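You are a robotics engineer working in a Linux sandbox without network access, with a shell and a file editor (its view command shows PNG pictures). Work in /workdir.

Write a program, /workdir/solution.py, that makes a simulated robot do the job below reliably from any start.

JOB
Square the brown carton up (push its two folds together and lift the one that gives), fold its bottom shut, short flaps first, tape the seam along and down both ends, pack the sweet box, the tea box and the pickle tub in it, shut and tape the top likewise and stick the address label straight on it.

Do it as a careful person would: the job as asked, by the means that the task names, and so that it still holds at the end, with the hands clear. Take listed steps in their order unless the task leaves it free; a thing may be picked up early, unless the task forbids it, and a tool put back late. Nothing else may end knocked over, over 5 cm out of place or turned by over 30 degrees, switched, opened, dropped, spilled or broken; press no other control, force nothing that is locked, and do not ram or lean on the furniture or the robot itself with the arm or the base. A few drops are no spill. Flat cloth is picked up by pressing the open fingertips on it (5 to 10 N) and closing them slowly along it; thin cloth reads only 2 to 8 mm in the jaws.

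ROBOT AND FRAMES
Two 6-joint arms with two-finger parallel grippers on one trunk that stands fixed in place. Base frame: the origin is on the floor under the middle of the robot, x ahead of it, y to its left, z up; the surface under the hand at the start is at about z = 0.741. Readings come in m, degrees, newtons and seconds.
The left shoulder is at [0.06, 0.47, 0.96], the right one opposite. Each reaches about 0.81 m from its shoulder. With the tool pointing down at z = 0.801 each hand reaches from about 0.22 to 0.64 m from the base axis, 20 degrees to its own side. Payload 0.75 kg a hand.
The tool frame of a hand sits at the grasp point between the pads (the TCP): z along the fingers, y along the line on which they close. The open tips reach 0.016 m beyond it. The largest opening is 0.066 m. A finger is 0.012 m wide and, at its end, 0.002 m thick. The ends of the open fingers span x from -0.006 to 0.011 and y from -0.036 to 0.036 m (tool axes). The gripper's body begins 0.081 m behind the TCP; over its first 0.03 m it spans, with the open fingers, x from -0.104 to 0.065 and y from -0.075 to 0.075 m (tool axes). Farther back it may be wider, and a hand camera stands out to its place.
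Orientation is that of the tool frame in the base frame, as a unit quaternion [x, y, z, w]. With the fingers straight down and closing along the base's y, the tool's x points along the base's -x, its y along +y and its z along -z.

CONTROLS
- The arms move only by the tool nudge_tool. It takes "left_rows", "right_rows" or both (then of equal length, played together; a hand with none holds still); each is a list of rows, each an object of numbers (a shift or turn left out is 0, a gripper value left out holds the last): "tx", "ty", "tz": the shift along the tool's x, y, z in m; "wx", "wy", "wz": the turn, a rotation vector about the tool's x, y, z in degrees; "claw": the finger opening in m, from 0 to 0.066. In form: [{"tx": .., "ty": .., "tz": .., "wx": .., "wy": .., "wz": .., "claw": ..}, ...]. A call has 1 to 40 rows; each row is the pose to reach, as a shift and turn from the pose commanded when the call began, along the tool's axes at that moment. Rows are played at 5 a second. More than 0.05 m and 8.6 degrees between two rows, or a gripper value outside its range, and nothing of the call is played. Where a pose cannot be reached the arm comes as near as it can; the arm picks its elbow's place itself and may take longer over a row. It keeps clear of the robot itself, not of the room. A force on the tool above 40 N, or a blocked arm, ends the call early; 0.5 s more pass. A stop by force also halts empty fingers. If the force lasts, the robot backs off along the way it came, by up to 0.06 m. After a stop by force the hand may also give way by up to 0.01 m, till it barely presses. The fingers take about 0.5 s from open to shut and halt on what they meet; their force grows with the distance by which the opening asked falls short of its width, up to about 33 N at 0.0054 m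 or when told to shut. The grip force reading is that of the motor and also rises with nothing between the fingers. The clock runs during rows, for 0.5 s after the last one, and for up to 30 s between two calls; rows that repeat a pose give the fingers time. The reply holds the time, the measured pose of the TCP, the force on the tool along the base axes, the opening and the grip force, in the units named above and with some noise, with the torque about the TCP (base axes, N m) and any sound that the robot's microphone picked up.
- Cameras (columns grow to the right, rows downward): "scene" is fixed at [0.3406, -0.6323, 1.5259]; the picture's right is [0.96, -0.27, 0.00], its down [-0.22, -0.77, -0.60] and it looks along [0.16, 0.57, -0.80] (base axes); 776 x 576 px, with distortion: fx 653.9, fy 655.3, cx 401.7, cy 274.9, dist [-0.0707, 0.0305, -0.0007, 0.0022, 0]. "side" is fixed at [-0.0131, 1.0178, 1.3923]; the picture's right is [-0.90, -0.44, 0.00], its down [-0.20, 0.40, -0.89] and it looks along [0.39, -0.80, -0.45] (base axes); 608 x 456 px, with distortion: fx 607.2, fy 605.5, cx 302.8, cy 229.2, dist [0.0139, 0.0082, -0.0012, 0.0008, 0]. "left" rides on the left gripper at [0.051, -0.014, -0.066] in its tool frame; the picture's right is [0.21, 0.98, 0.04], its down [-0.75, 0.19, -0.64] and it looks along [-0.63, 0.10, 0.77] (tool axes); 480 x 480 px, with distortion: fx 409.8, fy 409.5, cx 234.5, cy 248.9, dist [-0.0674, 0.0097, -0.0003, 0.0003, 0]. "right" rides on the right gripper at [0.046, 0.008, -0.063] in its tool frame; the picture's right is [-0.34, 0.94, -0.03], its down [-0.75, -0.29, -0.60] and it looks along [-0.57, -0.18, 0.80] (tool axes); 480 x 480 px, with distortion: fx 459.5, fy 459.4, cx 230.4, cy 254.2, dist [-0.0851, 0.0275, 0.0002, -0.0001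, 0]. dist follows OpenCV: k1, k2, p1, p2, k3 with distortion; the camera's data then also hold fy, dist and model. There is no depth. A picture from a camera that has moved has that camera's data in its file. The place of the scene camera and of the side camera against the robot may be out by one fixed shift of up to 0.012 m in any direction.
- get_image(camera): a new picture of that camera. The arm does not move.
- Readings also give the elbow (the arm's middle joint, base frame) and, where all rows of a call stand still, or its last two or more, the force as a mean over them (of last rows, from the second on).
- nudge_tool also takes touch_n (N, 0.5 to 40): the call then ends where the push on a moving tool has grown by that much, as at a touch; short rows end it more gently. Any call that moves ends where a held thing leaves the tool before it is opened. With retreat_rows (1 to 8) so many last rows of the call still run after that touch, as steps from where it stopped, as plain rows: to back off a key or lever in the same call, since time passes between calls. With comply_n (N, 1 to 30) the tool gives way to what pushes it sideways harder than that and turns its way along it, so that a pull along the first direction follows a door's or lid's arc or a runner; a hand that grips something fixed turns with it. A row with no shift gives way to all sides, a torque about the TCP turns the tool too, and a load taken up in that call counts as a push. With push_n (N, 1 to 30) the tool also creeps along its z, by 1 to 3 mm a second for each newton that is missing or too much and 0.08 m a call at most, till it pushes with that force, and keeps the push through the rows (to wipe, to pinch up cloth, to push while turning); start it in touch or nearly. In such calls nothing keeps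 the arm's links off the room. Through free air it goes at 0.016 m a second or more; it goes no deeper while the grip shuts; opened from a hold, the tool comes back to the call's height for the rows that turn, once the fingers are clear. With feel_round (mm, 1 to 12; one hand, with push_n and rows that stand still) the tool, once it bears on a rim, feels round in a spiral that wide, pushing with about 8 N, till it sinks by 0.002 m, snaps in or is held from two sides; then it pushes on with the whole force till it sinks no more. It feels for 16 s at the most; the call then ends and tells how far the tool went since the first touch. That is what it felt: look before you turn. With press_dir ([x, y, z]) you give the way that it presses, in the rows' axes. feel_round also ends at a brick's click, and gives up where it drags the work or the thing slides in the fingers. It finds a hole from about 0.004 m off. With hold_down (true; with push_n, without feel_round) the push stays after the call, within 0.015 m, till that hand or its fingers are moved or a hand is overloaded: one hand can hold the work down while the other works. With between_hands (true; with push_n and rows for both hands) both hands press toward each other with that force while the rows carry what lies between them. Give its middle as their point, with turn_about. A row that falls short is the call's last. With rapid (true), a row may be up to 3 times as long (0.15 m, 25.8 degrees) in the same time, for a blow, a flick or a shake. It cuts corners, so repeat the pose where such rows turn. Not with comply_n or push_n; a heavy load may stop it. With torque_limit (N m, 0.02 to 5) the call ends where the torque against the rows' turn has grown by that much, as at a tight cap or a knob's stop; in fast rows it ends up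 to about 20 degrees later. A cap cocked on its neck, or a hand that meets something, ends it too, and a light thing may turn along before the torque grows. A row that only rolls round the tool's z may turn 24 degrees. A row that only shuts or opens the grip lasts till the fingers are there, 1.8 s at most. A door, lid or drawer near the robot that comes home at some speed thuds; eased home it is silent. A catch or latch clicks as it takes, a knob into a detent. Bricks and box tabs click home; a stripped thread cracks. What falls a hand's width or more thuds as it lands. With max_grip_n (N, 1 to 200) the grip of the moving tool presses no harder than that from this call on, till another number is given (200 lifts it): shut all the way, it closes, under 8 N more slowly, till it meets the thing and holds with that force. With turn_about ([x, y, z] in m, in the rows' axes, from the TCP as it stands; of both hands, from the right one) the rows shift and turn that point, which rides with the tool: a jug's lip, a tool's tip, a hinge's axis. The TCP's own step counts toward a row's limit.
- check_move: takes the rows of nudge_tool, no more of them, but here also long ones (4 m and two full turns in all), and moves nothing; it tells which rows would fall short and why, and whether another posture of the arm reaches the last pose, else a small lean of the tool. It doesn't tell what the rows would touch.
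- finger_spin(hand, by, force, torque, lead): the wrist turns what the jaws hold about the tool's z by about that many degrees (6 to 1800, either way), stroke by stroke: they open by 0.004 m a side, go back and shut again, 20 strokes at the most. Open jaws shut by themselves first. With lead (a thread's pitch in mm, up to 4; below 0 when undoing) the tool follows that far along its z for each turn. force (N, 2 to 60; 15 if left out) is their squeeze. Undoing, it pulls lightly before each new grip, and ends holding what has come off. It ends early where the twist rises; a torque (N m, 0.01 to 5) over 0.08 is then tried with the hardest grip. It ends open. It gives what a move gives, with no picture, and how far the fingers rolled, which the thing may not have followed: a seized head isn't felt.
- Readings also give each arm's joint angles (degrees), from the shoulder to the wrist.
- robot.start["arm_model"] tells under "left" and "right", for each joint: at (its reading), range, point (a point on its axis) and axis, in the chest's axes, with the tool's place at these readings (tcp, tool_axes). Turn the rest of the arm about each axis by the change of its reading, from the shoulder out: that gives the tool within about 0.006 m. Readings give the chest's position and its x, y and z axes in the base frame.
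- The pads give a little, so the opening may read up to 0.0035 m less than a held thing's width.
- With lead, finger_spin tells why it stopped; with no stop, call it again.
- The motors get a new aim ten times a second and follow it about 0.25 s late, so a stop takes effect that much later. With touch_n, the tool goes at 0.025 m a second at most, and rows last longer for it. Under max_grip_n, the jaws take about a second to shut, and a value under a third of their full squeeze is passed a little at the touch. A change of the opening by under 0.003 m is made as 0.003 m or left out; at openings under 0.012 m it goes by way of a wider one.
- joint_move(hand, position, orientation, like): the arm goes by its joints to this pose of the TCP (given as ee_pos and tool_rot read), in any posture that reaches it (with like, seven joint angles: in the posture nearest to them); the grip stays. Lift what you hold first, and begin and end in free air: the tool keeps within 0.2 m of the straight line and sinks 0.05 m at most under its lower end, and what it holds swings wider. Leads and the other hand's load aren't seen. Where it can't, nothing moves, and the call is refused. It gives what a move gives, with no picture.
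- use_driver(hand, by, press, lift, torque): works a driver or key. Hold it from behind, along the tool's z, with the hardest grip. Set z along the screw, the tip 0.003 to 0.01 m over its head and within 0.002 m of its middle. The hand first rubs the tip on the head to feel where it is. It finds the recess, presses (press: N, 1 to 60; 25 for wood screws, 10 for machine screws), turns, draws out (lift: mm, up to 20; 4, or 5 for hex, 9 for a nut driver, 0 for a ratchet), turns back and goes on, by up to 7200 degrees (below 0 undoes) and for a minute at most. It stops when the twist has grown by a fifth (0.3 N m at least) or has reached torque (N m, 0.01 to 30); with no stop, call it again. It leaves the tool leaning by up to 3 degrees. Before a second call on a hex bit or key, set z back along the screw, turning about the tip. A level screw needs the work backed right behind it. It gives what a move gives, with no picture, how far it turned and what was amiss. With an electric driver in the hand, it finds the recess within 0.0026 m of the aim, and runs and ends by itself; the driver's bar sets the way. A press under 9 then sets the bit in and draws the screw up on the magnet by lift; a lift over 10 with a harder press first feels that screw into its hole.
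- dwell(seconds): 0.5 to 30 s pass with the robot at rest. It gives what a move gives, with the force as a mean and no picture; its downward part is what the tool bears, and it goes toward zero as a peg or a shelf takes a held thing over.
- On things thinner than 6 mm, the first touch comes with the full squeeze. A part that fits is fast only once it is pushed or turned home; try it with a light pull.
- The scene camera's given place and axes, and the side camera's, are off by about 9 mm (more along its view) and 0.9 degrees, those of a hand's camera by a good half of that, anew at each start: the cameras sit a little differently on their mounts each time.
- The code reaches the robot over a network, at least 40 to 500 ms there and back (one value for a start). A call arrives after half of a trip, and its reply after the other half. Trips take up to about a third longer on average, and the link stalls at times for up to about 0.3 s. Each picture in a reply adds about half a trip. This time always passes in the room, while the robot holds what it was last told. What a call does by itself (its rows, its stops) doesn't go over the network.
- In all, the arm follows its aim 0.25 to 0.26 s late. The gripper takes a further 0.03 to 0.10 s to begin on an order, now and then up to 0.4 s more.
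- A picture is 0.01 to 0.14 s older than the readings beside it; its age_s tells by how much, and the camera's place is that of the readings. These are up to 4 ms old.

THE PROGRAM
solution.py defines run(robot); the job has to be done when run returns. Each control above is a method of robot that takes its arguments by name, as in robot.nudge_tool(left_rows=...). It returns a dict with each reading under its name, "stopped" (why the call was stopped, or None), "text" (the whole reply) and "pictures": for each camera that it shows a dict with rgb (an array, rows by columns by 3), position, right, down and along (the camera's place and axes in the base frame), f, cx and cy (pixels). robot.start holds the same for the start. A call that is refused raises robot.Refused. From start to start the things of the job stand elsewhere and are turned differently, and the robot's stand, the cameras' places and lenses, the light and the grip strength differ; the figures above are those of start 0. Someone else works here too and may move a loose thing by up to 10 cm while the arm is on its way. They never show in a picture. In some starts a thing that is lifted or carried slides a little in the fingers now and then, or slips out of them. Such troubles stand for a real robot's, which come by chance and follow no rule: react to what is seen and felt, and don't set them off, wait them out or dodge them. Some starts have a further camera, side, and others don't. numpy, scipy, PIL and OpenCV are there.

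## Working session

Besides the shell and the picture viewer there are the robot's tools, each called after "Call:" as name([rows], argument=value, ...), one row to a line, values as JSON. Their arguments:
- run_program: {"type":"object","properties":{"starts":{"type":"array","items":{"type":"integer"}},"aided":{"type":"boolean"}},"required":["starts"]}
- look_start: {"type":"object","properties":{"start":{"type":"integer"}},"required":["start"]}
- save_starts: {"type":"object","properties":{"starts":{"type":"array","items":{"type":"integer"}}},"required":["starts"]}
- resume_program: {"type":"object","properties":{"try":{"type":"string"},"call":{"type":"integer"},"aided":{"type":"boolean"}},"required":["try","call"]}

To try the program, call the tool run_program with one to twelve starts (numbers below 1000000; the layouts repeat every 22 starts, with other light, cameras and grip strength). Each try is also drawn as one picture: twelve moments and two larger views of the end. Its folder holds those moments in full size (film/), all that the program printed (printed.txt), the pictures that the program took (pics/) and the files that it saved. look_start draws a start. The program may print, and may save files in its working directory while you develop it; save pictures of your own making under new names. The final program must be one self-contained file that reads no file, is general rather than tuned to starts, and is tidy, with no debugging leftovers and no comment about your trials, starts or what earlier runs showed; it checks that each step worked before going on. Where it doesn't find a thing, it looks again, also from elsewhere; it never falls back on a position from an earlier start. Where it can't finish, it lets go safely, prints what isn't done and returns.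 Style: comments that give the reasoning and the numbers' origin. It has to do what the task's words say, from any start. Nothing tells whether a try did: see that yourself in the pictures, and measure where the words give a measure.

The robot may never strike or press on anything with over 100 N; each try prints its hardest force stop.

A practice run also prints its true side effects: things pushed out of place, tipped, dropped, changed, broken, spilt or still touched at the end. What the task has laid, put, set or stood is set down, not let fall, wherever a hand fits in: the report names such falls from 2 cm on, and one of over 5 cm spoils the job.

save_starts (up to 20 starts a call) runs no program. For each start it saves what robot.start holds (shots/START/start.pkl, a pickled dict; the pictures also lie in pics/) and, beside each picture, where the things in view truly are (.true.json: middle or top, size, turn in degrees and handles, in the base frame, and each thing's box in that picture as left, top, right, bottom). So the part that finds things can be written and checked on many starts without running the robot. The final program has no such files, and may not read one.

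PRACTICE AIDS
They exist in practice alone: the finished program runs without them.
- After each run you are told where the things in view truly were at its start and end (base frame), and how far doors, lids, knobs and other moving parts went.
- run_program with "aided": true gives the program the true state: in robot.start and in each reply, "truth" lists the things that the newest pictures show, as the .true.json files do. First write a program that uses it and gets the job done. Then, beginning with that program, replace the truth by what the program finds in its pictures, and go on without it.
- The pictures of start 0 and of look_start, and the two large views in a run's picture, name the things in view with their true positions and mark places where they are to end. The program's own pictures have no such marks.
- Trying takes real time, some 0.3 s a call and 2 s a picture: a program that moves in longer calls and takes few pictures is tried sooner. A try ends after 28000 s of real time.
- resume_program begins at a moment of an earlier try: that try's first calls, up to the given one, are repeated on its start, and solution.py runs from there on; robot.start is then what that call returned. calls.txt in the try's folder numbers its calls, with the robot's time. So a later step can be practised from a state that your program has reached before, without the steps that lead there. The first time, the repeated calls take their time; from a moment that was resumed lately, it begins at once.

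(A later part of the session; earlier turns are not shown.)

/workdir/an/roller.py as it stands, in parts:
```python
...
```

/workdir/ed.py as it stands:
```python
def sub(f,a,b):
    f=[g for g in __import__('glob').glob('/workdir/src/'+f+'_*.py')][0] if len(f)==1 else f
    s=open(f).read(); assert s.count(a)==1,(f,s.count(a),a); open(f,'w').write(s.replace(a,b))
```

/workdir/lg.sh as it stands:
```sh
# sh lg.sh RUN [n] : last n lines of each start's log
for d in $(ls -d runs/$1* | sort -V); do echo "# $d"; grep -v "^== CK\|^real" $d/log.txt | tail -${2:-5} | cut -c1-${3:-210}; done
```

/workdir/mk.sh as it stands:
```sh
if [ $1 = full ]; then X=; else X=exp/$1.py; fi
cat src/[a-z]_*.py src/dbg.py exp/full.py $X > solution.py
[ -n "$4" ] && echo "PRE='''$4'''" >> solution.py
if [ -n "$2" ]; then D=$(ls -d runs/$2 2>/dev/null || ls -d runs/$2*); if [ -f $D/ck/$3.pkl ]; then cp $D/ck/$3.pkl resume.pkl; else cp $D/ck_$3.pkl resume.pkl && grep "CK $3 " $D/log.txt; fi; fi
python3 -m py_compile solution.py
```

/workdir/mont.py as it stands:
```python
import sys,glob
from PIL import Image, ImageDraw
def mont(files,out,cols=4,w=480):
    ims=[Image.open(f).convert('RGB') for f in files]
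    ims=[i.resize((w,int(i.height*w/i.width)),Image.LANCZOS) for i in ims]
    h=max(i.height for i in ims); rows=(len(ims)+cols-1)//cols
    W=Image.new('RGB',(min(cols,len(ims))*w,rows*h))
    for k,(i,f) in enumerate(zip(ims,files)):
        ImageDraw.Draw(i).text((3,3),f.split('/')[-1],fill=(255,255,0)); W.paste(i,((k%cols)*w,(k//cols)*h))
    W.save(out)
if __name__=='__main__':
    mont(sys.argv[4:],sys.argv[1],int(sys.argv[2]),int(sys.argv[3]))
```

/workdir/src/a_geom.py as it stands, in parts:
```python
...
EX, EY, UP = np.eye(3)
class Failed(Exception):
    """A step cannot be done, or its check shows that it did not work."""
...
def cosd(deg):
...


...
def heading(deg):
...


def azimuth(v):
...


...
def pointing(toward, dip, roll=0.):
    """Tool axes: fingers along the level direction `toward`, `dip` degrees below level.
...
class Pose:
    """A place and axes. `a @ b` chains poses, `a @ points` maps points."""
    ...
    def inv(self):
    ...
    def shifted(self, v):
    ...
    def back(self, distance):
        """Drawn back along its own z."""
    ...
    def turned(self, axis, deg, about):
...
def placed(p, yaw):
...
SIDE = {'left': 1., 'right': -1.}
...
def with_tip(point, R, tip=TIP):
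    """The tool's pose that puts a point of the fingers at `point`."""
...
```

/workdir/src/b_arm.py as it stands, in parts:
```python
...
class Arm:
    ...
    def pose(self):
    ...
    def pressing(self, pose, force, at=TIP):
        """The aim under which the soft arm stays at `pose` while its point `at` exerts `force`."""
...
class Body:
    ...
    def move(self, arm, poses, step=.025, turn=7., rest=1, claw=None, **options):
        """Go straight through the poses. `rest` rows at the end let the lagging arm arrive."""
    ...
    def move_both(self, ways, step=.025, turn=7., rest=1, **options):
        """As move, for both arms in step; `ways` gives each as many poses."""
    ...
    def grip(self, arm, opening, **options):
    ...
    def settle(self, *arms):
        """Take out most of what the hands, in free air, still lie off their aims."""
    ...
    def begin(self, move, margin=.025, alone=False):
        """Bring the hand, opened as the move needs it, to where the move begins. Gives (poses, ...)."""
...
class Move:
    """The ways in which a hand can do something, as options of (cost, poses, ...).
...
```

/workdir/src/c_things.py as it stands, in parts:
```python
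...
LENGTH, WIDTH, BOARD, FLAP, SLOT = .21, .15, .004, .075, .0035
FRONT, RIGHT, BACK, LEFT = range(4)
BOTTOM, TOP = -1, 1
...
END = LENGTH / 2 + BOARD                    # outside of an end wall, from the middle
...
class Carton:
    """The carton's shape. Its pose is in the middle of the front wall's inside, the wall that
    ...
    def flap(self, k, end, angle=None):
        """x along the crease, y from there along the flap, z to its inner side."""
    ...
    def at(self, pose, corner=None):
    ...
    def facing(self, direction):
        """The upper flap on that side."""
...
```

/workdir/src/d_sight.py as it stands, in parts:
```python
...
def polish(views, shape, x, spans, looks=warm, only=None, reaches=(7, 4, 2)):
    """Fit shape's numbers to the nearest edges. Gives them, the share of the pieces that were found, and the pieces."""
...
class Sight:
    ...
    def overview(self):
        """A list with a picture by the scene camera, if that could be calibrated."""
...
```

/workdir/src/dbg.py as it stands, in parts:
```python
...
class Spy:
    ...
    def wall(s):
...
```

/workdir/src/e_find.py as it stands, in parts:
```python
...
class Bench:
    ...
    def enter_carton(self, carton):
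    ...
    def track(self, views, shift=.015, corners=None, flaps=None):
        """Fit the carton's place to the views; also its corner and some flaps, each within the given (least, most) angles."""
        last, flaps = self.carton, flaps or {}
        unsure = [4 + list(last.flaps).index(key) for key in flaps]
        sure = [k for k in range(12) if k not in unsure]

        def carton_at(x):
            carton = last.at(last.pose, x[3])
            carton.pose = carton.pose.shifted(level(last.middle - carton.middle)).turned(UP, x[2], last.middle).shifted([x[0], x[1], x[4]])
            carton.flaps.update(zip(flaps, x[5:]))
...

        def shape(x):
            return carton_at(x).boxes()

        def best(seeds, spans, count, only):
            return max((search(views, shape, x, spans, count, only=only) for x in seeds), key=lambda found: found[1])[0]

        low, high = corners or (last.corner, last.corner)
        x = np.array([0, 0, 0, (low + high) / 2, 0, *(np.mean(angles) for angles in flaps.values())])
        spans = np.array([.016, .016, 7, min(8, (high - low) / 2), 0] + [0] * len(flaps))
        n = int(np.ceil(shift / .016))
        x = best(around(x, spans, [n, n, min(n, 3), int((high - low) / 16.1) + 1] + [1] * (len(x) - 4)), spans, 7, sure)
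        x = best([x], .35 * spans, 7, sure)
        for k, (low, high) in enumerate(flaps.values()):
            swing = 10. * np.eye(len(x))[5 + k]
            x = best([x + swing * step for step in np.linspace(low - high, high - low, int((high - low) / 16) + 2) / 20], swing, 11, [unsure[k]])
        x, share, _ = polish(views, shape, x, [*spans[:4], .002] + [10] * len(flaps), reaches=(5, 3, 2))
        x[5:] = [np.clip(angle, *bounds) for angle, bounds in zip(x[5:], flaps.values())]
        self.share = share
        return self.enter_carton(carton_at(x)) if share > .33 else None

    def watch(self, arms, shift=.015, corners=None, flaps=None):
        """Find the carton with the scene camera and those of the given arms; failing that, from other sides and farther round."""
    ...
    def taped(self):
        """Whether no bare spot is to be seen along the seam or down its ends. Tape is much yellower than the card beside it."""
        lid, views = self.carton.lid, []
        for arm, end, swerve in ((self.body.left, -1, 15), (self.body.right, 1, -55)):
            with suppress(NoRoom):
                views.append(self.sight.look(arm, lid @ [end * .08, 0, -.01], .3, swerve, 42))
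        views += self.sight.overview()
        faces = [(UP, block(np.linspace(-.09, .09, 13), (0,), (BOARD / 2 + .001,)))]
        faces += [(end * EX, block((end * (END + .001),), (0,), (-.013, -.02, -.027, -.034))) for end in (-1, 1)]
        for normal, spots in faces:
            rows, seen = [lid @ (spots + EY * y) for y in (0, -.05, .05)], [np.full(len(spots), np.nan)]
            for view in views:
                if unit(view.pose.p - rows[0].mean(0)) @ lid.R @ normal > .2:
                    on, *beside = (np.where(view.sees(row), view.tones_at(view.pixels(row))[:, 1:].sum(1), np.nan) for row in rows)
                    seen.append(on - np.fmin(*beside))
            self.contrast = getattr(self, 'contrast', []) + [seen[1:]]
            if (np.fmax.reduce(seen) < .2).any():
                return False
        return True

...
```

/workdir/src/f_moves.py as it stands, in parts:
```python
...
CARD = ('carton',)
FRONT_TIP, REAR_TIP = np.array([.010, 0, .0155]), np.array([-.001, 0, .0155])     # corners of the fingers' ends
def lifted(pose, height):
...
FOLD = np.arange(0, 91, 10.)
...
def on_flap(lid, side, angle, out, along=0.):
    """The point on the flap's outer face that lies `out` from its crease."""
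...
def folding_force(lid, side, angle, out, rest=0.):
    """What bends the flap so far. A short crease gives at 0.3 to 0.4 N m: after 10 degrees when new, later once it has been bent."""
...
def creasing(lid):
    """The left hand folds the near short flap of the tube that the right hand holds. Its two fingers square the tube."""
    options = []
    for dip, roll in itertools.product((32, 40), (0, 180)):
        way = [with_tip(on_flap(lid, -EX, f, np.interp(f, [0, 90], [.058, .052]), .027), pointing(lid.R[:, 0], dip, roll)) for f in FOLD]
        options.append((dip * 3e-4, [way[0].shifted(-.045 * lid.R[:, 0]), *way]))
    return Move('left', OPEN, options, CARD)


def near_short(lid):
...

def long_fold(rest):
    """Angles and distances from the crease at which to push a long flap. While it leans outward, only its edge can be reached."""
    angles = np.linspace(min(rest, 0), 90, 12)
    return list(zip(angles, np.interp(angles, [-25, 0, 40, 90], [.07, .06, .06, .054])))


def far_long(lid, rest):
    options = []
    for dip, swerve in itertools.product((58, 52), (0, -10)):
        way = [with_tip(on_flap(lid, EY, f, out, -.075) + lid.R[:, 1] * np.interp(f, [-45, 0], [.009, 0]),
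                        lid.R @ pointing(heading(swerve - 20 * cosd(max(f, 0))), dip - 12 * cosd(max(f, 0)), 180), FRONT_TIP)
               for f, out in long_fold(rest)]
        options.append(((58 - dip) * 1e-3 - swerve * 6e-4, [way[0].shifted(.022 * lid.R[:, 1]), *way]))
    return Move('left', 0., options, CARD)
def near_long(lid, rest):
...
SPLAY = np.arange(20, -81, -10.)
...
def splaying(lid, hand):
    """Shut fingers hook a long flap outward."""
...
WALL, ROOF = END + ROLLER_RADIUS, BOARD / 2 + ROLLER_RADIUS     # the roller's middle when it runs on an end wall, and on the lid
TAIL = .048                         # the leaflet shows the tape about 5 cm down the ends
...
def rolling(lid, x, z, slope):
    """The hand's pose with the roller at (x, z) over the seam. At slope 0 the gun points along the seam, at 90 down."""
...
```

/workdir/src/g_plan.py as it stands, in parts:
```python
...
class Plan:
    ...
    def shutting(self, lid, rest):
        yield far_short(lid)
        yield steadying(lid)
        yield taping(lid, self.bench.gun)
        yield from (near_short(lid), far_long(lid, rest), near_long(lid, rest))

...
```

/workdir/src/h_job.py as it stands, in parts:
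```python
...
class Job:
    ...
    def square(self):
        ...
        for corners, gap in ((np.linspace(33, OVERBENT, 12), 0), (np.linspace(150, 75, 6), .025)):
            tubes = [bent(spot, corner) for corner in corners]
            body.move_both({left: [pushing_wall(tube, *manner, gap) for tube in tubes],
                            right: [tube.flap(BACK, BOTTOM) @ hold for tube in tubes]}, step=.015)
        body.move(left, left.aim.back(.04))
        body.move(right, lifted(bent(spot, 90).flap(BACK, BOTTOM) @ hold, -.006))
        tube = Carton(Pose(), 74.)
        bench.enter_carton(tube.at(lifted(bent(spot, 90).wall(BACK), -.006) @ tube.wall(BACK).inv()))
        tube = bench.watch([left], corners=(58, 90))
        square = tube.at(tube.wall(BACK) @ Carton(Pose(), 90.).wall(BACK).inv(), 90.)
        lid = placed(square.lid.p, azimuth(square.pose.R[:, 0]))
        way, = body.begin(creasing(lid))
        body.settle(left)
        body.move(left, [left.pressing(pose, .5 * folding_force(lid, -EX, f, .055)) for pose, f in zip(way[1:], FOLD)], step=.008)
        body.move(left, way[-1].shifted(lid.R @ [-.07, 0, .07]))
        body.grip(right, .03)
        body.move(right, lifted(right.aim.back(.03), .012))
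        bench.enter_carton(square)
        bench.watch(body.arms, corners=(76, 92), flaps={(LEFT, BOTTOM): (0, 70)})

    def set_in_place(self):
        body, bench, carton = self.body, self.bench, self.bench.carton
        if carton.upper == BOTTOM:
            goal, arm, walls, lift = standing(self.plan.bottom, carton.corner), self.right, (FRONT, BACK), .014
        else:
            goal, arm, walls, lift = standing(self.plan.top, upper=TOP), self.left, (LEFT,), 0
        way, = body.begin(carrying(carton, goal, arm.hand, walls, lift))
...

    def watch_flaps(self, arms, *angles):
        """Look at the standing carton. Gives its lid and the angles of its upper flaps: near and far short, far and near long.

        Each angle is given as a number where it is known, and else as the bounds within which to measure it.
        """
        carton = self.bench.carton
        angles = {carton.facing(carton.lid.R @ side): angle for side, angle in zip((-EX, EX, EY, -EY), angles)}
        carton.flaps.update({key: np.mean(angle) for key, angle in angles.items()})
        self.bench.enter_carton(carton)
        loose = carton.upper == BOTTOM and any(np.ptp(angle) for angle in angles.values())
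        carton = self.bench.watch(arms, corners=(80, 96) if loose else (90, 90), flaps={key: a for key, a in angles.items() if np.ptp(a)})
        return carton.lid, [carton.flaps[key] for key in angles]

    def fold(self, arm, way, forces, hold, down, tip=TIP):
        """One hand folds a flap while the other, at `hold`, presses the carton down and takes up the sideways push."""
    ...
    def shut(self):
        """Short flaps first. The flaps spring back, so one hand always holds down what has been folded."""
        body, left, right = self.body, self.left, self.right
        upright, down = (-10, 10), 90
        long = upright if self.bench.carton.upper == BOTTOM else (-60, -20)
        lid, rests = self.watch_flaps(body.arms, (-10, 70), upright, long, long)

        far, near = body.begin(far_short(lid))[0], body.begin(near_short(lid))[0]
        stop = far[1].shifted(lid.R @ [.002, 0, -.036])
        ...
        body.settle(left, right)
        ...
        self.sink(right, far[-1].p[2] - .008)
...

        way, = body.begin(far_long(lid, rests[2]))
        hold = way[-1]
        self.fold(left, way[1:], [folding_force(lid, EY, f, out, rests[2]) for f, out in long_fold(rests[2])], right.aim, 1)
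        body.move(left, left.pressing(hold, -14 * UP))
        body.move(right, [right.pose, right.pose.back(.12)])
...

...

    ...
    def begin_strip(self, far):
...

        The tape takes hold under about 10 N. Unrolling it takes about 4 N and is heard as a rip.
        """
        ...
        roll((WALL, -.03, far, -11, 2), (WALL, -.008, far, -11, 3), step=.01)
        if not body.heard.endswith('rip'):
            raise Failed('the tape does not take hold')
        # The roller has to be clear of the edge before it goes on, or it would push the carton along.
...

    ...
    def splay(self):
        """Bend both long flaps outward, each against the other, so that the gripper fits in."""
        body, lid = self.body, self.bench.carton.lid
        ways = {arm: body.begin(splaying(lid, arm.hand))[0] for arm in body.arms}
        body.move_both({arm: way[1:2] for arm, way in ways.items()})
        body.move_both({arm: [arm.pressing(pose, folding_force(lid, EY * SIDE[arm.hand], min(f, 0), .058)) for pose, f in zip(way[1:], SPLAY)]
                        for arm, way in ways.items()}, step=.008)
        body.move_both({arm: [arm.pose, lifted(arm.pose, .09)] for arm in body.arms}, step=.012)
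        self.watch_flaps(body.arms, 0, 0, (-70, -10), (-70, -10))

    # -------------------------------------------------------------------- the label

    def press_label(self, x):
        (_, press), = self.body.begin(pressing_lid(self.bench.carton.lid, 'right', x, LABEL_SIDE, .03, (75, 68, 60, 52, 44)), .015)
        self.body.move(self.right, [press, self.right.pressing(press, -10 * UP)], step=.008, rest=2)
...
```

View /workdir/v/a.png

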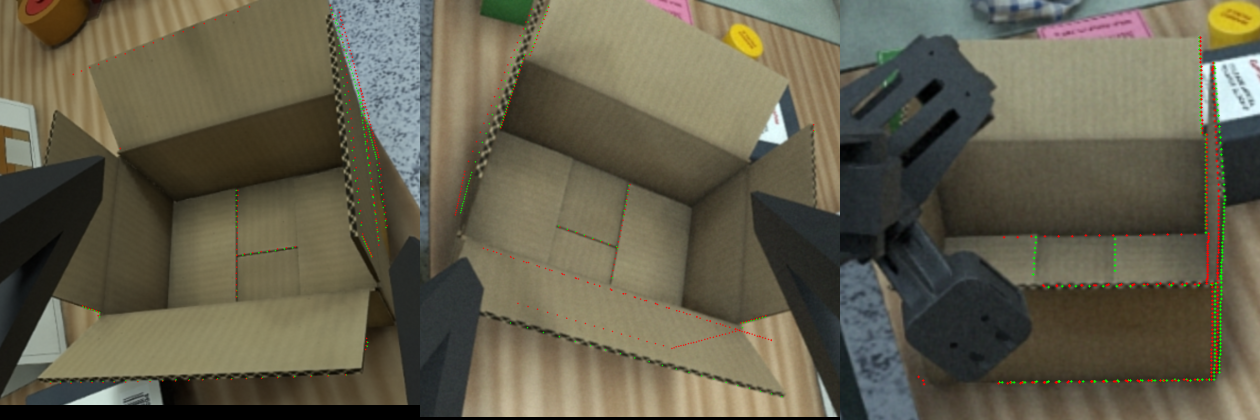

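```bash
cd /workdir && cat > /tmp/e1.py <<'E'
from ed import sub
sub('e','''also its corner and some flaps, each within the given (least, most) angles."""''','''also its corner, within (least, most), and some flaps, each near one of its given angles."""''')
sub('e','''*(np.mean(angles) for angles in flaps.values())])''','''*(angles[0] for angles in flaps.values())])''')
sub('e','''        for k, (low, high) in enumerate(flaps.values()):
            swing = 10. * np.eye(len(x))[5 + k]
            x = best([x + swing * step for step in np.linspace(low - high, high - low, int((high - low) / 16) + 2) / 20], swing, 11, [unsure[k]])
        x, share, _ = polish(views, shape, x, [*spans[:4], .002] + [10] * len(flaps), reaches=(5, 3, 2))
        x[5:] = [np.clip(angle, *bounds) for angle, bounds in zip(x[5:], flaps.values())]
''','''        for k, angles in enumerate(flaps.values()):
            swing = np.eye(len(x))[5 + k]
            x = best([x + swing * (angle - angles[0]) for angle in angles], 9 * swing, 11, [unsure[k]])
        x, share, _ = polish(views, shape, x, [*spans[:4], .002] + [5] * len(flaps), reaches=(5, 3, 2))
''')
sub('e','''        views += self.sight.overview()
        faces =''','''        faces =''')
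sub('e','''            if (np.fmax.reduce(seen) < .2).any():''','''            # Bare card varies by up to 0.05; tape gives 0.6, and still 0.15 where it shines.
            if (np.fmax.reduce(seen) < .09).any():''')
sub('f','''np.interp(f, [0, 90], [.058, .052]), .027)''','''np.interp(f, [0, 90], [.062, .052]), .01)''')
sub('f','''def long_fold(rest):
    """Angles and distances from the crease at which to push a long flap. While it leans outward, only its edge can be reached."""
    angles = np.linspace(min(rest, 0), 90, 12)
    return list(zip(angles, np.interp(angles, [-25, 0, 40, 90], [.07, .06, .06, .054])))


def far_long(lid, rest):
    options = []
    for dip, swerve in itertools.product((58, 52), (0, -10)):
        way = [with_tip(on_flap(lid, EY, f, out, -.075) + lid.R[:, 1] * np.interp(f, [-45, 0], [.009, 0]),
                        lid.R @ pointing(heading(swerve - 20 * cosd(max(f, 0))), dip - 12 * cosd(max(f, 0)), 180), FRONT_TIP)
               for f, out in long_fold(rest)]
''','''WRUNG = 28.                 # the angle to which a flap springs back from 57 degrees


def wringing(lid, rest):
    """The left jaws take the far long flap by its end and turn it inward. A push on the upright flap would slide the carton away."""
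    crease, options = EY * (WIDTH + BOARD) / 2, []
    for dip, roll in itertools.product((25, 32, 18), (180, 0)):
        upright = with_tip(crease + [-.065, 0, .035], pointing(EX, dip, roll))
        way = [lid @ upright.turned(EX, f, crease) for f in (*np.linspace(rest, 57, 8), WRUNG)]
        options.append((abs(dip - 25) * 4e-4 - roll * 2e-5, [way[0].back(.06), *way, way[-1].back(.06)]))
    return Move('left', .036, options, CARD)


def long_fold(rest):
    """Angles and distances from the crease at which to push a long flap. While it leans outward, only its edge can be reached."""
    angles = np.linspace(rest, 90, 12)
    return list(zip(angles, np.interp(angles, [-25, 0, 40, 90], [.07, .06, .06, .054])))


def far_long(lid):
    options = []
    for dip, swerve in itertools.product((58, 52), (0, -10)):
        way = [with_tip(on_flap(lid, EY, f, out, -.075), lid.R @ pointing(heading(swerve - 20 * cosd(f)), dip - 12 * cosd(f), 180), FRONT_TIP)
               for f, out in long_fold(WRUNG)]
''')
sub('g','''(near_short(lid), far_long(lid, rest), near_long(lid, rest))''','''(near_short(lid), wringing(lid, rest), far_long(lid), near_long(lid, rest))''')
sub('h','''        tube = bench.watch([left], corners=(58, 90))
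        square = tube.at(tube.wall(BACK) @ Carton(Pose(), 90.).wall(BACK).inv(), 90.)
        lid = placed(square.lid.p, azimuth(square.pose.R[:, 0]))
        way, = body.begin(creasing(lid))
        body.settle(left)
        body.move(left, [left.pressing(pose, .5 * folding_force(lid, -EX, f, .055)) for pose, f in zip(way[1:], FOLD)], step=.008)
        body.move(left, way[-1].shifted(lid.R @ [-.07, 0, .07]))
        body.grip(right, .03)
        body.move(right, lifted(right.aim.back(.03), .012))
        bench.enter_carton(square)
        bench.watch(body.arms, corners=(76, 92), flaps={(LEFT, BOTTOM): (0, 70)})
''','''        bench.watch([left], corners=(58, 90))
        if not any(self.crease() for _ in range(3)):
            raise Failed('the first short flap does not stay in')
        body.grip(right, .03)
        body.move(right, lifted(right.aim.back(.03), .012))
        bench.watch(body.arms, corners=(80, 96), flaps={(LEFT, BOTTOM): (40, 25)})

    def crease(self):
        body, bench, left, right, tube = self.body, self.bench, self.left, self.right, self.bench.carton
        square, hold = tube.at(tube.wall(BACK) @ Carton(Pose(), 90.).wall(BACK).inv(), 90.), right.aim
        lid = placed(square.lid.p, azimuth(square.pose.R[:, 0]))
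        way, = body.begin(creasing(lid))
        body.settle(left)
        self.fold(left, way[1:], [.8 * folding_force(lid, -EX, f, .058) for f in FOLD], hold, 0)
        body.move_both({left: [way[-1].shifted(lid.R @ [-.07, 0, .07])], right: [hold]})
        bench.enter_carton(square)
        return bench.watch([left], corners=(80, 96), flaps={(LEFT, BOTTOM): (40, 25, 0)}).flaps[LEFT, BOTTOM] > 14
''')
sub('h','''    def watch_flaps(self, arms, *angles):
        """Look at the standing carton. Gives its lid and the angles of its upper flaps: near and far short, far and near long.

        Each angle is given as a number where it is known, and else as the bounds within which to measure it.
        """
        carton = self.bench.carton
        angles = {carton.facing(carton.lid.R @ side): angle for side, angle in zip((-EX, EX, EY, -EY), angles)}
        carton.flaps.update({key: np.mean(angle) for key, angle in angles.items()})
        self.bench.enter_carton(carton)
        loose = carton.upper == BOTTOM and any(np.ptp(angle) for angle in angles.values())
        carton = self.bench.watch(arms, corners=(80, 96) if loose else (90, 90), flaps={key: a for key, a in angles.items() if np.ptp(a)})
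        return carton.lid, [carton.flaps[key] for key in angles]
''','''    def note_flaps(self, *angles):
        """Note the angles of the upper flaps: near and far short, far and near long. Gives their keys."""
        carton = self.bench.carton
        keys = [carton.facing(carton.lid.R @ side) for side in (-EX, EX, EY, -EY)]
        carton.flaps.update(zip(keys, angles))
        self.bench.enter_carton(carton)
        return keys

    def watch_flaps(self, arms, *angles):
        """Look at the standing carton. Gives its lid and the angles of its upper flaps.

        Each angle is given as a number where it is known, and else as a list of those that are likely.
        """
        keys = self.note_flaps(*(np.ravel(angle)[0] for angle in angles))
        unsure = {key: angle for key, angle in zip(keys, angles) if np.ndim(angle)}
        carton = self.bench.watch(arms, corners=(80, 96) if unsure and self.bench.carton.upper == BOTTOM else (90, 90), flaps=unsure)
        return carton.lid, [carton.flaps[key] for key in keys]
''')
sub('h','''        upright, down = (-10, 10), 90
        long = upright if self.bench.carton.upper == BOTTOM else (-60, -20)
        lid, rests = self.watch_flaps(body.arms, (-10, 70), upright, long, long)
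''','''        down, long = 90, [0 if self.bench.carton.upper == BOTTOM else -45]
        lid, rests = self.watch_flaps(body.arms, [0, 15, 30, 45], [0], long, long)
''')
sub('h','''        way, = body.begin(far_long(lid, rests[2]))
        hold = way[-1]
        self.fold(left, way[1:], [folding_force(lid, EY, f, out, rests[2]) for f, out in long_fold(rests[2])], right.aim, 1)
''','''        way, = body.begin(wringing(lid, rests[2]), .015)
        body.move(left, way[1], step=.015)
        body.settle(left)
        body.grip(left, 0.)
        body.move(left, way[2:-1], step=.01)
        body.grip(left, .024)
        body.move(left, way[-1])
        self.note_flaps(down, down, WRUNG)

        way, = body.begin(far_long(lid), .015)
        hold = way[-1]
        self.fold(left, way[1:], [folding_force(lid, EY, f, out, WRUNG) for f, out in long_fold(WRUNG)], right.aim, 1)
''')
sub('h','''        if not body.heard.endswith('rip'):
            raise Failed('the tape does not take hold')''','''        if not (self.tacked or body.heard.endswith('rip')):
            raise Failed('the tape does not take hold')''')
sub('h','''        if not body.heard.endswith('rip'):
            raise Failed('the tape does not run along the seam')''','''        if not (self.tacked or body.heard.endswith('rip')):
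            raise Failed('the tape does not run along the seam')''')
sub('h','''Unrolling it takes about 4 N and is heard as a rip.''','''Unrolling it takes about 4 N and, on bare card, is heard as a rip.''')
sub('h','''        body, lid = self.body, self.bench.carton.lid
        ways = {arm: body.begin(splaying(lid, arm.hand))[0] for arm in body.arms}
        body.move_both({arm: way[1:2] for arm, way in ways.items()})
        body.move_both({arm: [arm.pressing(pose, folding_force(lid, EY * SIDE[arm.hand], min(f, 0), .058)) for pose, f in zip(way[1:], SPLAY)]
                        for arm, way in ways.items()}, step=.008)
        body.move_both({arm: [arm.pose, lifted(arm.pose, .09)] for arm in body.arms}, step=.012)
        self.watch_flaps(body.arms, 0, 0, (-70, -10), (-70, -10))
''','''        body, lid = self.body, self.bench.carton.lid
        for _ in range(3):
            ways = {arm: body.begin(splaying(lid, arm.hand))[0] for arm in body.arms}
            body.move_both({arm: way[1:2] for arm, way in ways.items()})
            body.move_both({arm: [arm.pressing(pose, folding_force(lid, EY * SIDE[arm.hand], min(f, 0), .058)) for pose, f in zip(way[1:], SPLAY)]
                            for arm, way in ways.items()}, step=.008)
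            body.move_both({arm: [arm.pose, lifted(arm.pose, .09)] for arm in body.arms}, step=.012)
            lid, rests = self.watch_flaps(body.arms, 0, 0, [-45, 0], [-45, 0])
            if max(rests[2:]) < -25:
                return
        raise Failed('the long flaps do not stay spread')
''')
E
./py /tmp/e1.py && sh mk.sh full 067_start1 s6
```

```text
== CK s6 #189 t=320.0
```

Call:
resume_program(try="067_start1", call=189, aided=true)

```text
start 1: the program ran to its end; ended at 1039 s after 367 calls; force stops 0; side effects: none; picture: runs/068_start1/film.png
truly, at the start (base frame, m): brown carton middle [0.397, -0.095, 0.746], turned -72.0 degrees; sweet box middle [0.304, 0.261, 0.762], turned -81.0 degrees; brown carton inside top [0.354, -0.108, 0.823], turned -72.0 degrees; tea box middle [0.324, 0.076, 0.764], turned 108.0 degrees; pickle tub middle [0.422, 0.242, 0.765], turned -98.0 degrees; address label middle [0.512, 0.143, 0.82], turned -92.0 degrees; label feeder middle [0.538, 0.142, 0.782], turned -92.0 degrees; brown carton left bottom flap middle [0.307, -0.092, 0.753], turned to 0.0 degrees (shut 90.0, open 0.0); brown carton front bottom flap middle [0.312, -0.122, 0.746], turned to 0.0 degrees (shut 90.0, open 0.0); brown carton left wall middle [0.388, -0.066, 0.753], turned to 2.0 degrees (shut 90.0, open 0.0); brown carton left top flap middle [0.469, -0.041, 0.753], turned to 0.0 degrees (shut 90.0, open 0.0); brown carton back bottom flap middle [0.357, -0.265, 0.756], turned to 0.0 degrees (shut 90.0, open 0.0); roti cloth middle [0.35, 0.481, 0.763], its own corners [[0.352, 0.525, 0.745], [0.383, 0.463, 0.745], [0.294, 0.407, 0.747], [0.306, 0.524, 0.775]], 17% lying open; brown carton front top flap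 middle [0.482, -0.068, 0.746], turned to 0.0 degrees (shut 90.0, open 0.0); brown carton back wall middle [0.442, -0.238, 0.756], turned to 178.0 degrees (shut 90.0, open 0.0); brown carton right bottom flap middle [0.37, -0.292, 0.749], turned to -0.0 degrees (shut 90.0, open 0.0)
truly, at the end (base frame, m): brown carton middle [0.353, -0.111, 0.797], turned 156.0 degrees; sweet box middle [0.437, -0.079, 0.769], turned -111.0 degrees; brown carton inside top [0.385, -0.041, 0.752], turned 156.0 degrees; tea box middle [0.304, -0.037, 0.771], turned 68.0 degrees; pickle tub middle [0.366, -0.07, 0.768], turned -140.0 degrees; address label middle [0.398, -0.012, 0.85], turned -113.0 degrees; roti cloth middle [0.35, 0.481, 0.763], its own corners [[0.352, 0.525, 0.745], [0.383, 0.463, 0.745], [0.294, 0.407, 0.747], [0.306, 0.524, 0.775]], 17% lying open
truly, parts that move: brown carton left bottom flap turns from 90 (shut) to 0 (open) degrees: 0 at the start, 0 to 116.7 on the way, 89.7 at the end; brown carton front bottom flap turns from 90 (shut) to 0 (open) degrees: 0 at the start, -1.6 to 90.4 on the way, 90 at the end; brown carton left wall turns from 90 (shut) to 0 (open) degrees: 2 at the start, 2 to 135 on the way, 87.4 at the end; brown carton left top flap turns from 90 (shut) to 0 (open) degrees: 0 at the start, -1.3 to 103.4 on the way, 90 at the end; brown carton back bottom flap turns from 90 (shut) to 0 (open) degrees: 0 at the start, -13 to 90.6 on the way, 90 at the end; brown carton front top flap turns from 90 (shut) to 0 (open) degrees: 0 at the start, -88.6 to 90.4 on the way, 90.2 at the end; brown carton back wall turns from 90 (shut) to 0 (open) degrees: 178 at the start, 45 to 178 on the way, 92.6 at the end; brown carton right bottom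 flap turns from 90 (shut) to 0 (open) degrees: -0 at the start, -0 to 105.1 on the way, 89.7 at the end
```

```bash
cd /workdir && sed -i 's/grep -v "^== CK\\|^real"/grep -v "^== CK\\|^real\\|^REFUSED joint\\|heard: rip[, rip]*.]"/' lg.sh && sh lg.sh 068 60 200
```

```text
# runs/068_start1
-- shutting the bottom
track #197 v3 0s share 0.70 moved [11,-6,1] -1 corner 84 flaps [21,0,-1,1] | ERR [1,1,0] -0.0 true corner 84 tilt 0 flaps [21,1,-0,0]
track #215 v2 0s share 0.59 moved [-5,-9,-2] -1 corner 89 flaps [-4,1] | ERR [0,0,-2] -0.9 true corner 88 tilt 0 flaps [-0,-2]
track #235 v2 0s share 0.58 moved [-2,-3,-1] 0 corner 88 flaps [0] | ERR [0,1,-3] -0.1 true corner 88 tilt 0 flaps [-2]
track #246 v2 0s share 0.49 moved [0,5,0] -1 corner 90 flaps [] | ERR [-1,3,-3] -0.7 true corner 88 tilt 0 flaps []
-- taping the bottom
TEXT 275 ['heard: snap']
track #295 v3 0s share 0.45 moved [-1,-2,1] 1 corner 90 flaps [] | ERR [-2,2,-2] -0.1 true corner 88 tilt 0 flaps []
taped 301 True [7,7,7,7,7,7,6,7,6,6,6,6,6] [_,_,9,9,8,8,8,7,6,5,5,5,6] | [7,7,7,7] | [2,2,2,2] |
-- turning the carton over
track #324 v3 0s share 0.45 moved [4,1,1] -2 corner 90 flaps [] | ERR [3,0,0] 0.7 true corner 88 tilt 0 flaps []
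-- spreading its top flaps
track #341 v3 0s share 0.42 moved [-5,1,-1] 2 corner 90 flaps [-47,-46] | ERR [0,1,-1] 1.5 true corner 88 tilt 0 flaps [-44,-45]
-- packing the sweet box
confirm #344 sweet box True ERR [2,1] -4
-- packing the tea box
-- packing the pickle tub
-- setting it in place
-- shutting the top
track #411 v3 0s share 0.56 moved [-6,1,0] -1 corner 90 flaps [4,-5,-44,-45] | ERR [-2,1,-1] 0.1 true corner 88 tilt 0 flaps [1,-1,-44,-45]
track #431 v2 0s share 0.36 moved [-5,12,-4] 2 corner 90 flaps [-38,-49] | ERR [2,8,-4] 1.9 true corner 88 tilt 0 flaps [nan,-45]
track #451 v2 0s share 0.48 moved [-4,-7,2] 0 corner 90 flaps [-44] | ERR [2,1,-3] 0.8 true corner 88 tilt 0 flaps [-45]
track #463 v2 0s share 0.45 moved [2,-2,2] -1 corner 90 flaps [] | ERR [4,0,0] -0.2 true corner 88 tilt 0 flaps []
-- taping the top
TEXT 480 ['heard: rip, snap, rip']
TEXT 492 ['heard: rip, snap, rip']
TEXT 494 ['heard: snap']
track #513 v3 0s share 0.43 moved [-2,2,-2] 2 corner 90 flaps [] | ERR [2,2,-2] 1.4 true corner 87 tilt 0 flaps []
taped 519 True [7,7,7,7,7,7,6,6,6,6,6,5,6] [9,9,9,9,9,8,8,8,7,6,5,4,4] | [7,7,7,7] | [4,4,4,4] |
-- sticking the label on
-- tidying up
```

View /workdir/runs/068_start1/film.png

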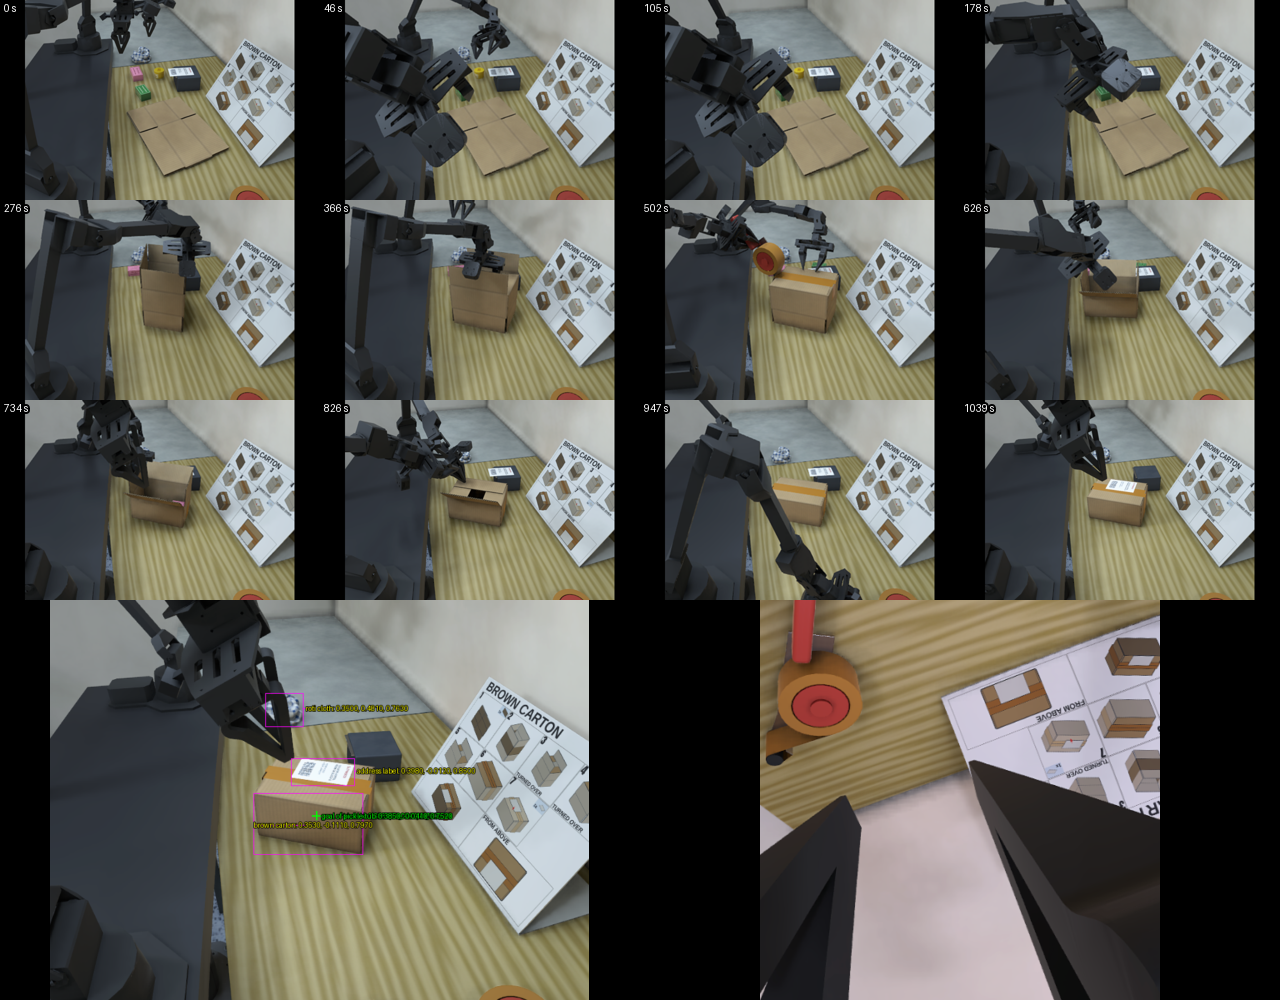

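```bash
cd /workdir && ./py an/roller.py 068_start1/ 477 495 | cut -c1-150; ./py an/roller.py 068_start1/ 258 276 | cut -c1-150; ./py an/calls.py 068_start1/ 219 229 | cut -c1-150; python3 mont.py v/m.png 2 600 runs/068_start1/p/51[4-9]_*.png
```

```text
477 roller [132,-6,-54] 100 aim [133,-6,-52] 100 F [9,10,-4] true-pred [-2,1,-9] [353,-111,797] 
478 roller [133,-7,-54] 100 aim [133,-6,-52] 100 F [5,6,-6] true-pred [-3,1,-9] [353,-111,797] 
479 roller [99,4,-48] 101 aim [70,10,-46] 103 F [12,7,-6] true-pred [3,1,-8] [353,-111,797] rip
480 roller [98,3,-4] 101 aim [69,13,0] 103 F [7,2,-9] true-pred [3,1,-9] [353,-111,797] rip, snap, rip
481 roller [110,1,29] 90 aim [110,2,30] 90 F [7,10,-2] true-pred [0,-1,-11] [353,-111,797] rip, rip
482 roller [29,8,26] 86 aim [18,-4,-5] 87 F [4,5,9] true-pred [-1,-2,-11] [353,-111,797] rip, rip, rip
483 roller [36,6,25] 85 aim [37,-10,-9] 86 F [1,3,9] true-pred [-1,-3,-12] [353,-111,797] 
489 roller [-102,-1,10] 45 aim [-111,-8,-9] 46 F [3,-5,2] true-pred [8,-3,-1] [353,-111,797] rip, rip, rip, rip, rip
490 roller [-116,-2,8] 39 aim [-121,-8,-7] 40 F [4,-5,1] true-pred [9,-3,0] [353,-111,797] rip
491 roller [-136,-1,4] 27 aim [-135,0,3] 27 F [5,-5,-3] true-pred [10,0,-5] [353,-111,797] 
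492 roller [-111,-3,-18] 27 aim [-84,-6,-18] 25 F [-6,-3,-1] true-pred [8,-9,-15] [353,-112,797] rip, snap, rip
493 roller [-111,-2,-39] 27 aim [-84,-6,-40] 25 F [-7,0,-1] true-pred [7,-9,-16] [353,-112,797] rip
494 roller [-109,1,-33] 45 aim [-80,-5,-38] 44 F [-9,2,-3] true-pred [1,-10,-18] [353,-112,797] snap
495 roller [-170,0,-19] 50 aim [-166,0,-20] 50 F [-2,4,-6] true-pred [3,-6,-16] [353,-112,797] 
259 roller [133,-7,-55] 108 aim [133,-6,-52] 108 F [11,11,-2] true-pred [-2,0,-1] [365,-150,871] 
260 roller [132,-8,-54] 108 aim [133,-6,-52] 108 F [8,8,-4] true-pred [-2,1,-1] [365,-150,871] 
261 roller [109,1,-45] 109 aim [74,11,-42] 111 F [16,9,-4] true-pred [2,0,-2] [365,-150,871] 
262 roller [103,3,3] 109 aim [74,12,3] 111 F [-4,-10,-9] true-pred [4,0,-2] [365,-150,871] rip
263 roller [110,-1,30] 90 aim [110,1,30] 90 F [7,11,0] true-pred [-1,-2,-5] [365,-150,871] 
264 roller [27,6,22] 86 aim [20,-1,-3] 87 F [4,5,8] true-pred [-1,-4,-5] [365,-150,871] rip, rip
265 roller [34,3,22] 86 aim [38,-8,-8] 86 F [-1,-1,8] true-pred [-2,-3,-6] [365,-151,871] 
270 roller [-102,-1,9] 45 aim [-112,-6,-9] 46 F [4,-5,1] true-pred [4,-3,2] [364,-152,871] rip, rip, rip, rip
271 roller [-115,-3,7] 39 aim [-121,-7,-7] 40 F [4,-5,1] true-pred [3,-3,2] [364,-152,871] rip
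272 roller [-134,1,5] 21 aim [-133,0,3] 20 F [5,-5,-4] true-pred [6,-1,-3] [364,-152,871] 
273 roller [-110,-1,-15] 21 aim [-88,-5,-17] 19 F [-6,-1,-1] true-pred [6,-3,-6] [364,-152,871] rip
274 roller [-110,-1,-37] 21 aim [-88,-6,-39] 19 F [-6,0,-2] true-pred [6,-3,-6] [364,-152,871] 
275 roller [-101,1,-35] 45 aim [-82,-4,-35] 44 F [-8,7,-4] true-pred [1,-6,-10] [364,-152,871] snap
276 roller [-166,-2,-19] 50 aim [-166,0,-20] 50 F [-1,1,-7] true-pred [0,-6,-9] [364,-152,871] 
219 n l5 [383,25,953] F[-4,5,2] w36 C[366,-148,871] y-26 t90 w88 [97,98,-2,0]  
220 n l2 [383,25,954] F[-3,6,0] w36 C[366,-148,871] y-26 t90 w88 [97,98,-2,0]  
221 n l4 [384,25,954] F[-4,6,1] w3 C[366,-147,871] y-27 t90 w88 [97,98,-2,-3]  
222 n l20 [378,8,951] F[2,-6,-1] w2 C[366,-148,871] y-27 t90 w87 [97,98,-2,28]  
223 n l4 [378,8,950] F[2,-6,-1] w24 C[366,-148,871] y-27 t90 w87 [97,98,-2,22]  
224 n l4 [322,20,971] F[1,-7,-2] w24 C[366,-148,871] y-27 t90 w87 [97,98,-2,22]  
225 n l4 [321,21,971] F[1,-6,-2] w0 C[366,-148,871] y-27 t90 w87 [97,98,-2,22]  
226 j l0 [360,201,903] F[2,-6,-2] w0 C[366,-148,871] y-27 t90 w87 [97,98,-2,22]  
227 j l0 [373,23,973] F[-1,-1,-4] w0 C[366,-148,871] y-27 t90 w87 [97,98,-2,22]  
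228 n l24 [354,-22,925] F[-4,7,15] w0 r24 [399,-85,911] F[1,1,1] w66 C[365,-151,871] y-27 t90 w88 [97,97,-2,90]  
229 n l2 [354,-23,925] F[-3,4,20] w0 C[364,-151,871] y-27 t90 w88 [97,97,-2,91]  
```

View /workdir/v/m.png

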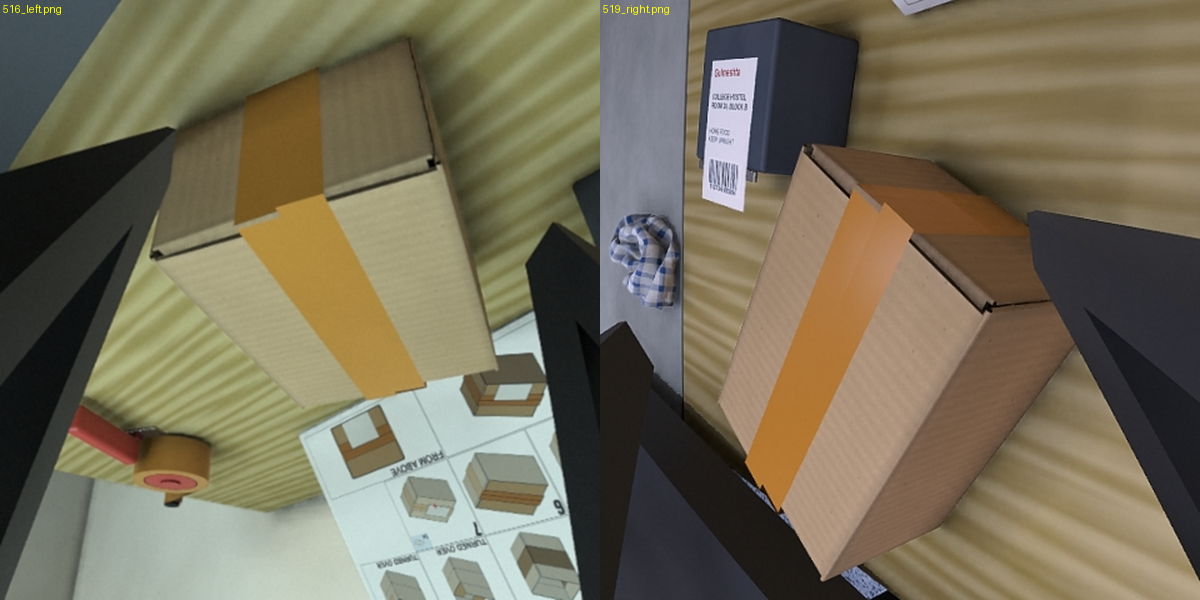

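```bash
cd /workdir && cat > /tmp/e1.py <<'E'
from ed import sub
sub('f','''    options = [((108 - far) * 4e-4 + (near - 20) * 4e-4, [rolling(lid, *at) for at in (
        (WALL + .02, -TAIL - .006, far), (WALL, -TAIL, far), (WALL, 0, far), (WALL, ROOF + .012, 90), (END, ROOF, 85), (.04, ROOF, 85), (-.078, ROOF, 60), (-END, ROOF, 38),
        (-WALL, 0, near), (-WALL, -.038, near), (-WALL, -.038, 55), (-WALL - .03, -.035, 55))], far, near)
        for far in (108, 100, 94) for near in (20, 26)]''','''    """`far` and `near` are the gun's slopes low on the end walls. On the near one, the blade cuts from about 30 degrees on."""
    options = [((108 - far) * 4e-4 + near * 1.5e-3, [rolling(lid, *at) for at in (
        (WALL + .02, -TAIL - .006, far), (WALL, -TAIL, far), (WALL, 0, far), (WALL, ROOF + .012, 90), (END, ROOF, 85), (.04, ROOF, 85),
        (-.078, ROOF, 60), (-END, ROOF, 38), (-WALL, 0, near - 5), (-WALL, -.038, near), (-WALL, -.038, 55), (-WALL - .03, -.035, 55))], far, near)
        for far in (108, 100, 94) for near in (19, 22, 25)]''')
sub('h','''(-over, .006, near, -3, -1))[0] + WALL + .003, -.004, .02)
        deep = roll((-over, .006, near, -3, -1), (-over, -.003, near, 0, -4), (-WALL, -.006, near, 10, -3), (-WALL, -.016, near, 10, -1), step=.005)[0] + WALL''','''(-over, .006, flat, -3, -1))[0] + WALL + .003, -.004, .02)
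        deep = roll((-over, .006, flat, -3, -1), (-over, -.003, flat, 0, -4), (-WALL, -.006, flat, 10, -3), (-WALL, -.016, flat, 10, -1), step=.005)[0] + WALL''')
sub('h','''        over = WALL + .002
''','''        over, flat = WALL + .002, near - 5
''')
E
./py /tmp/e1.py && sh mk.sh full
```

```text
(no output)
```

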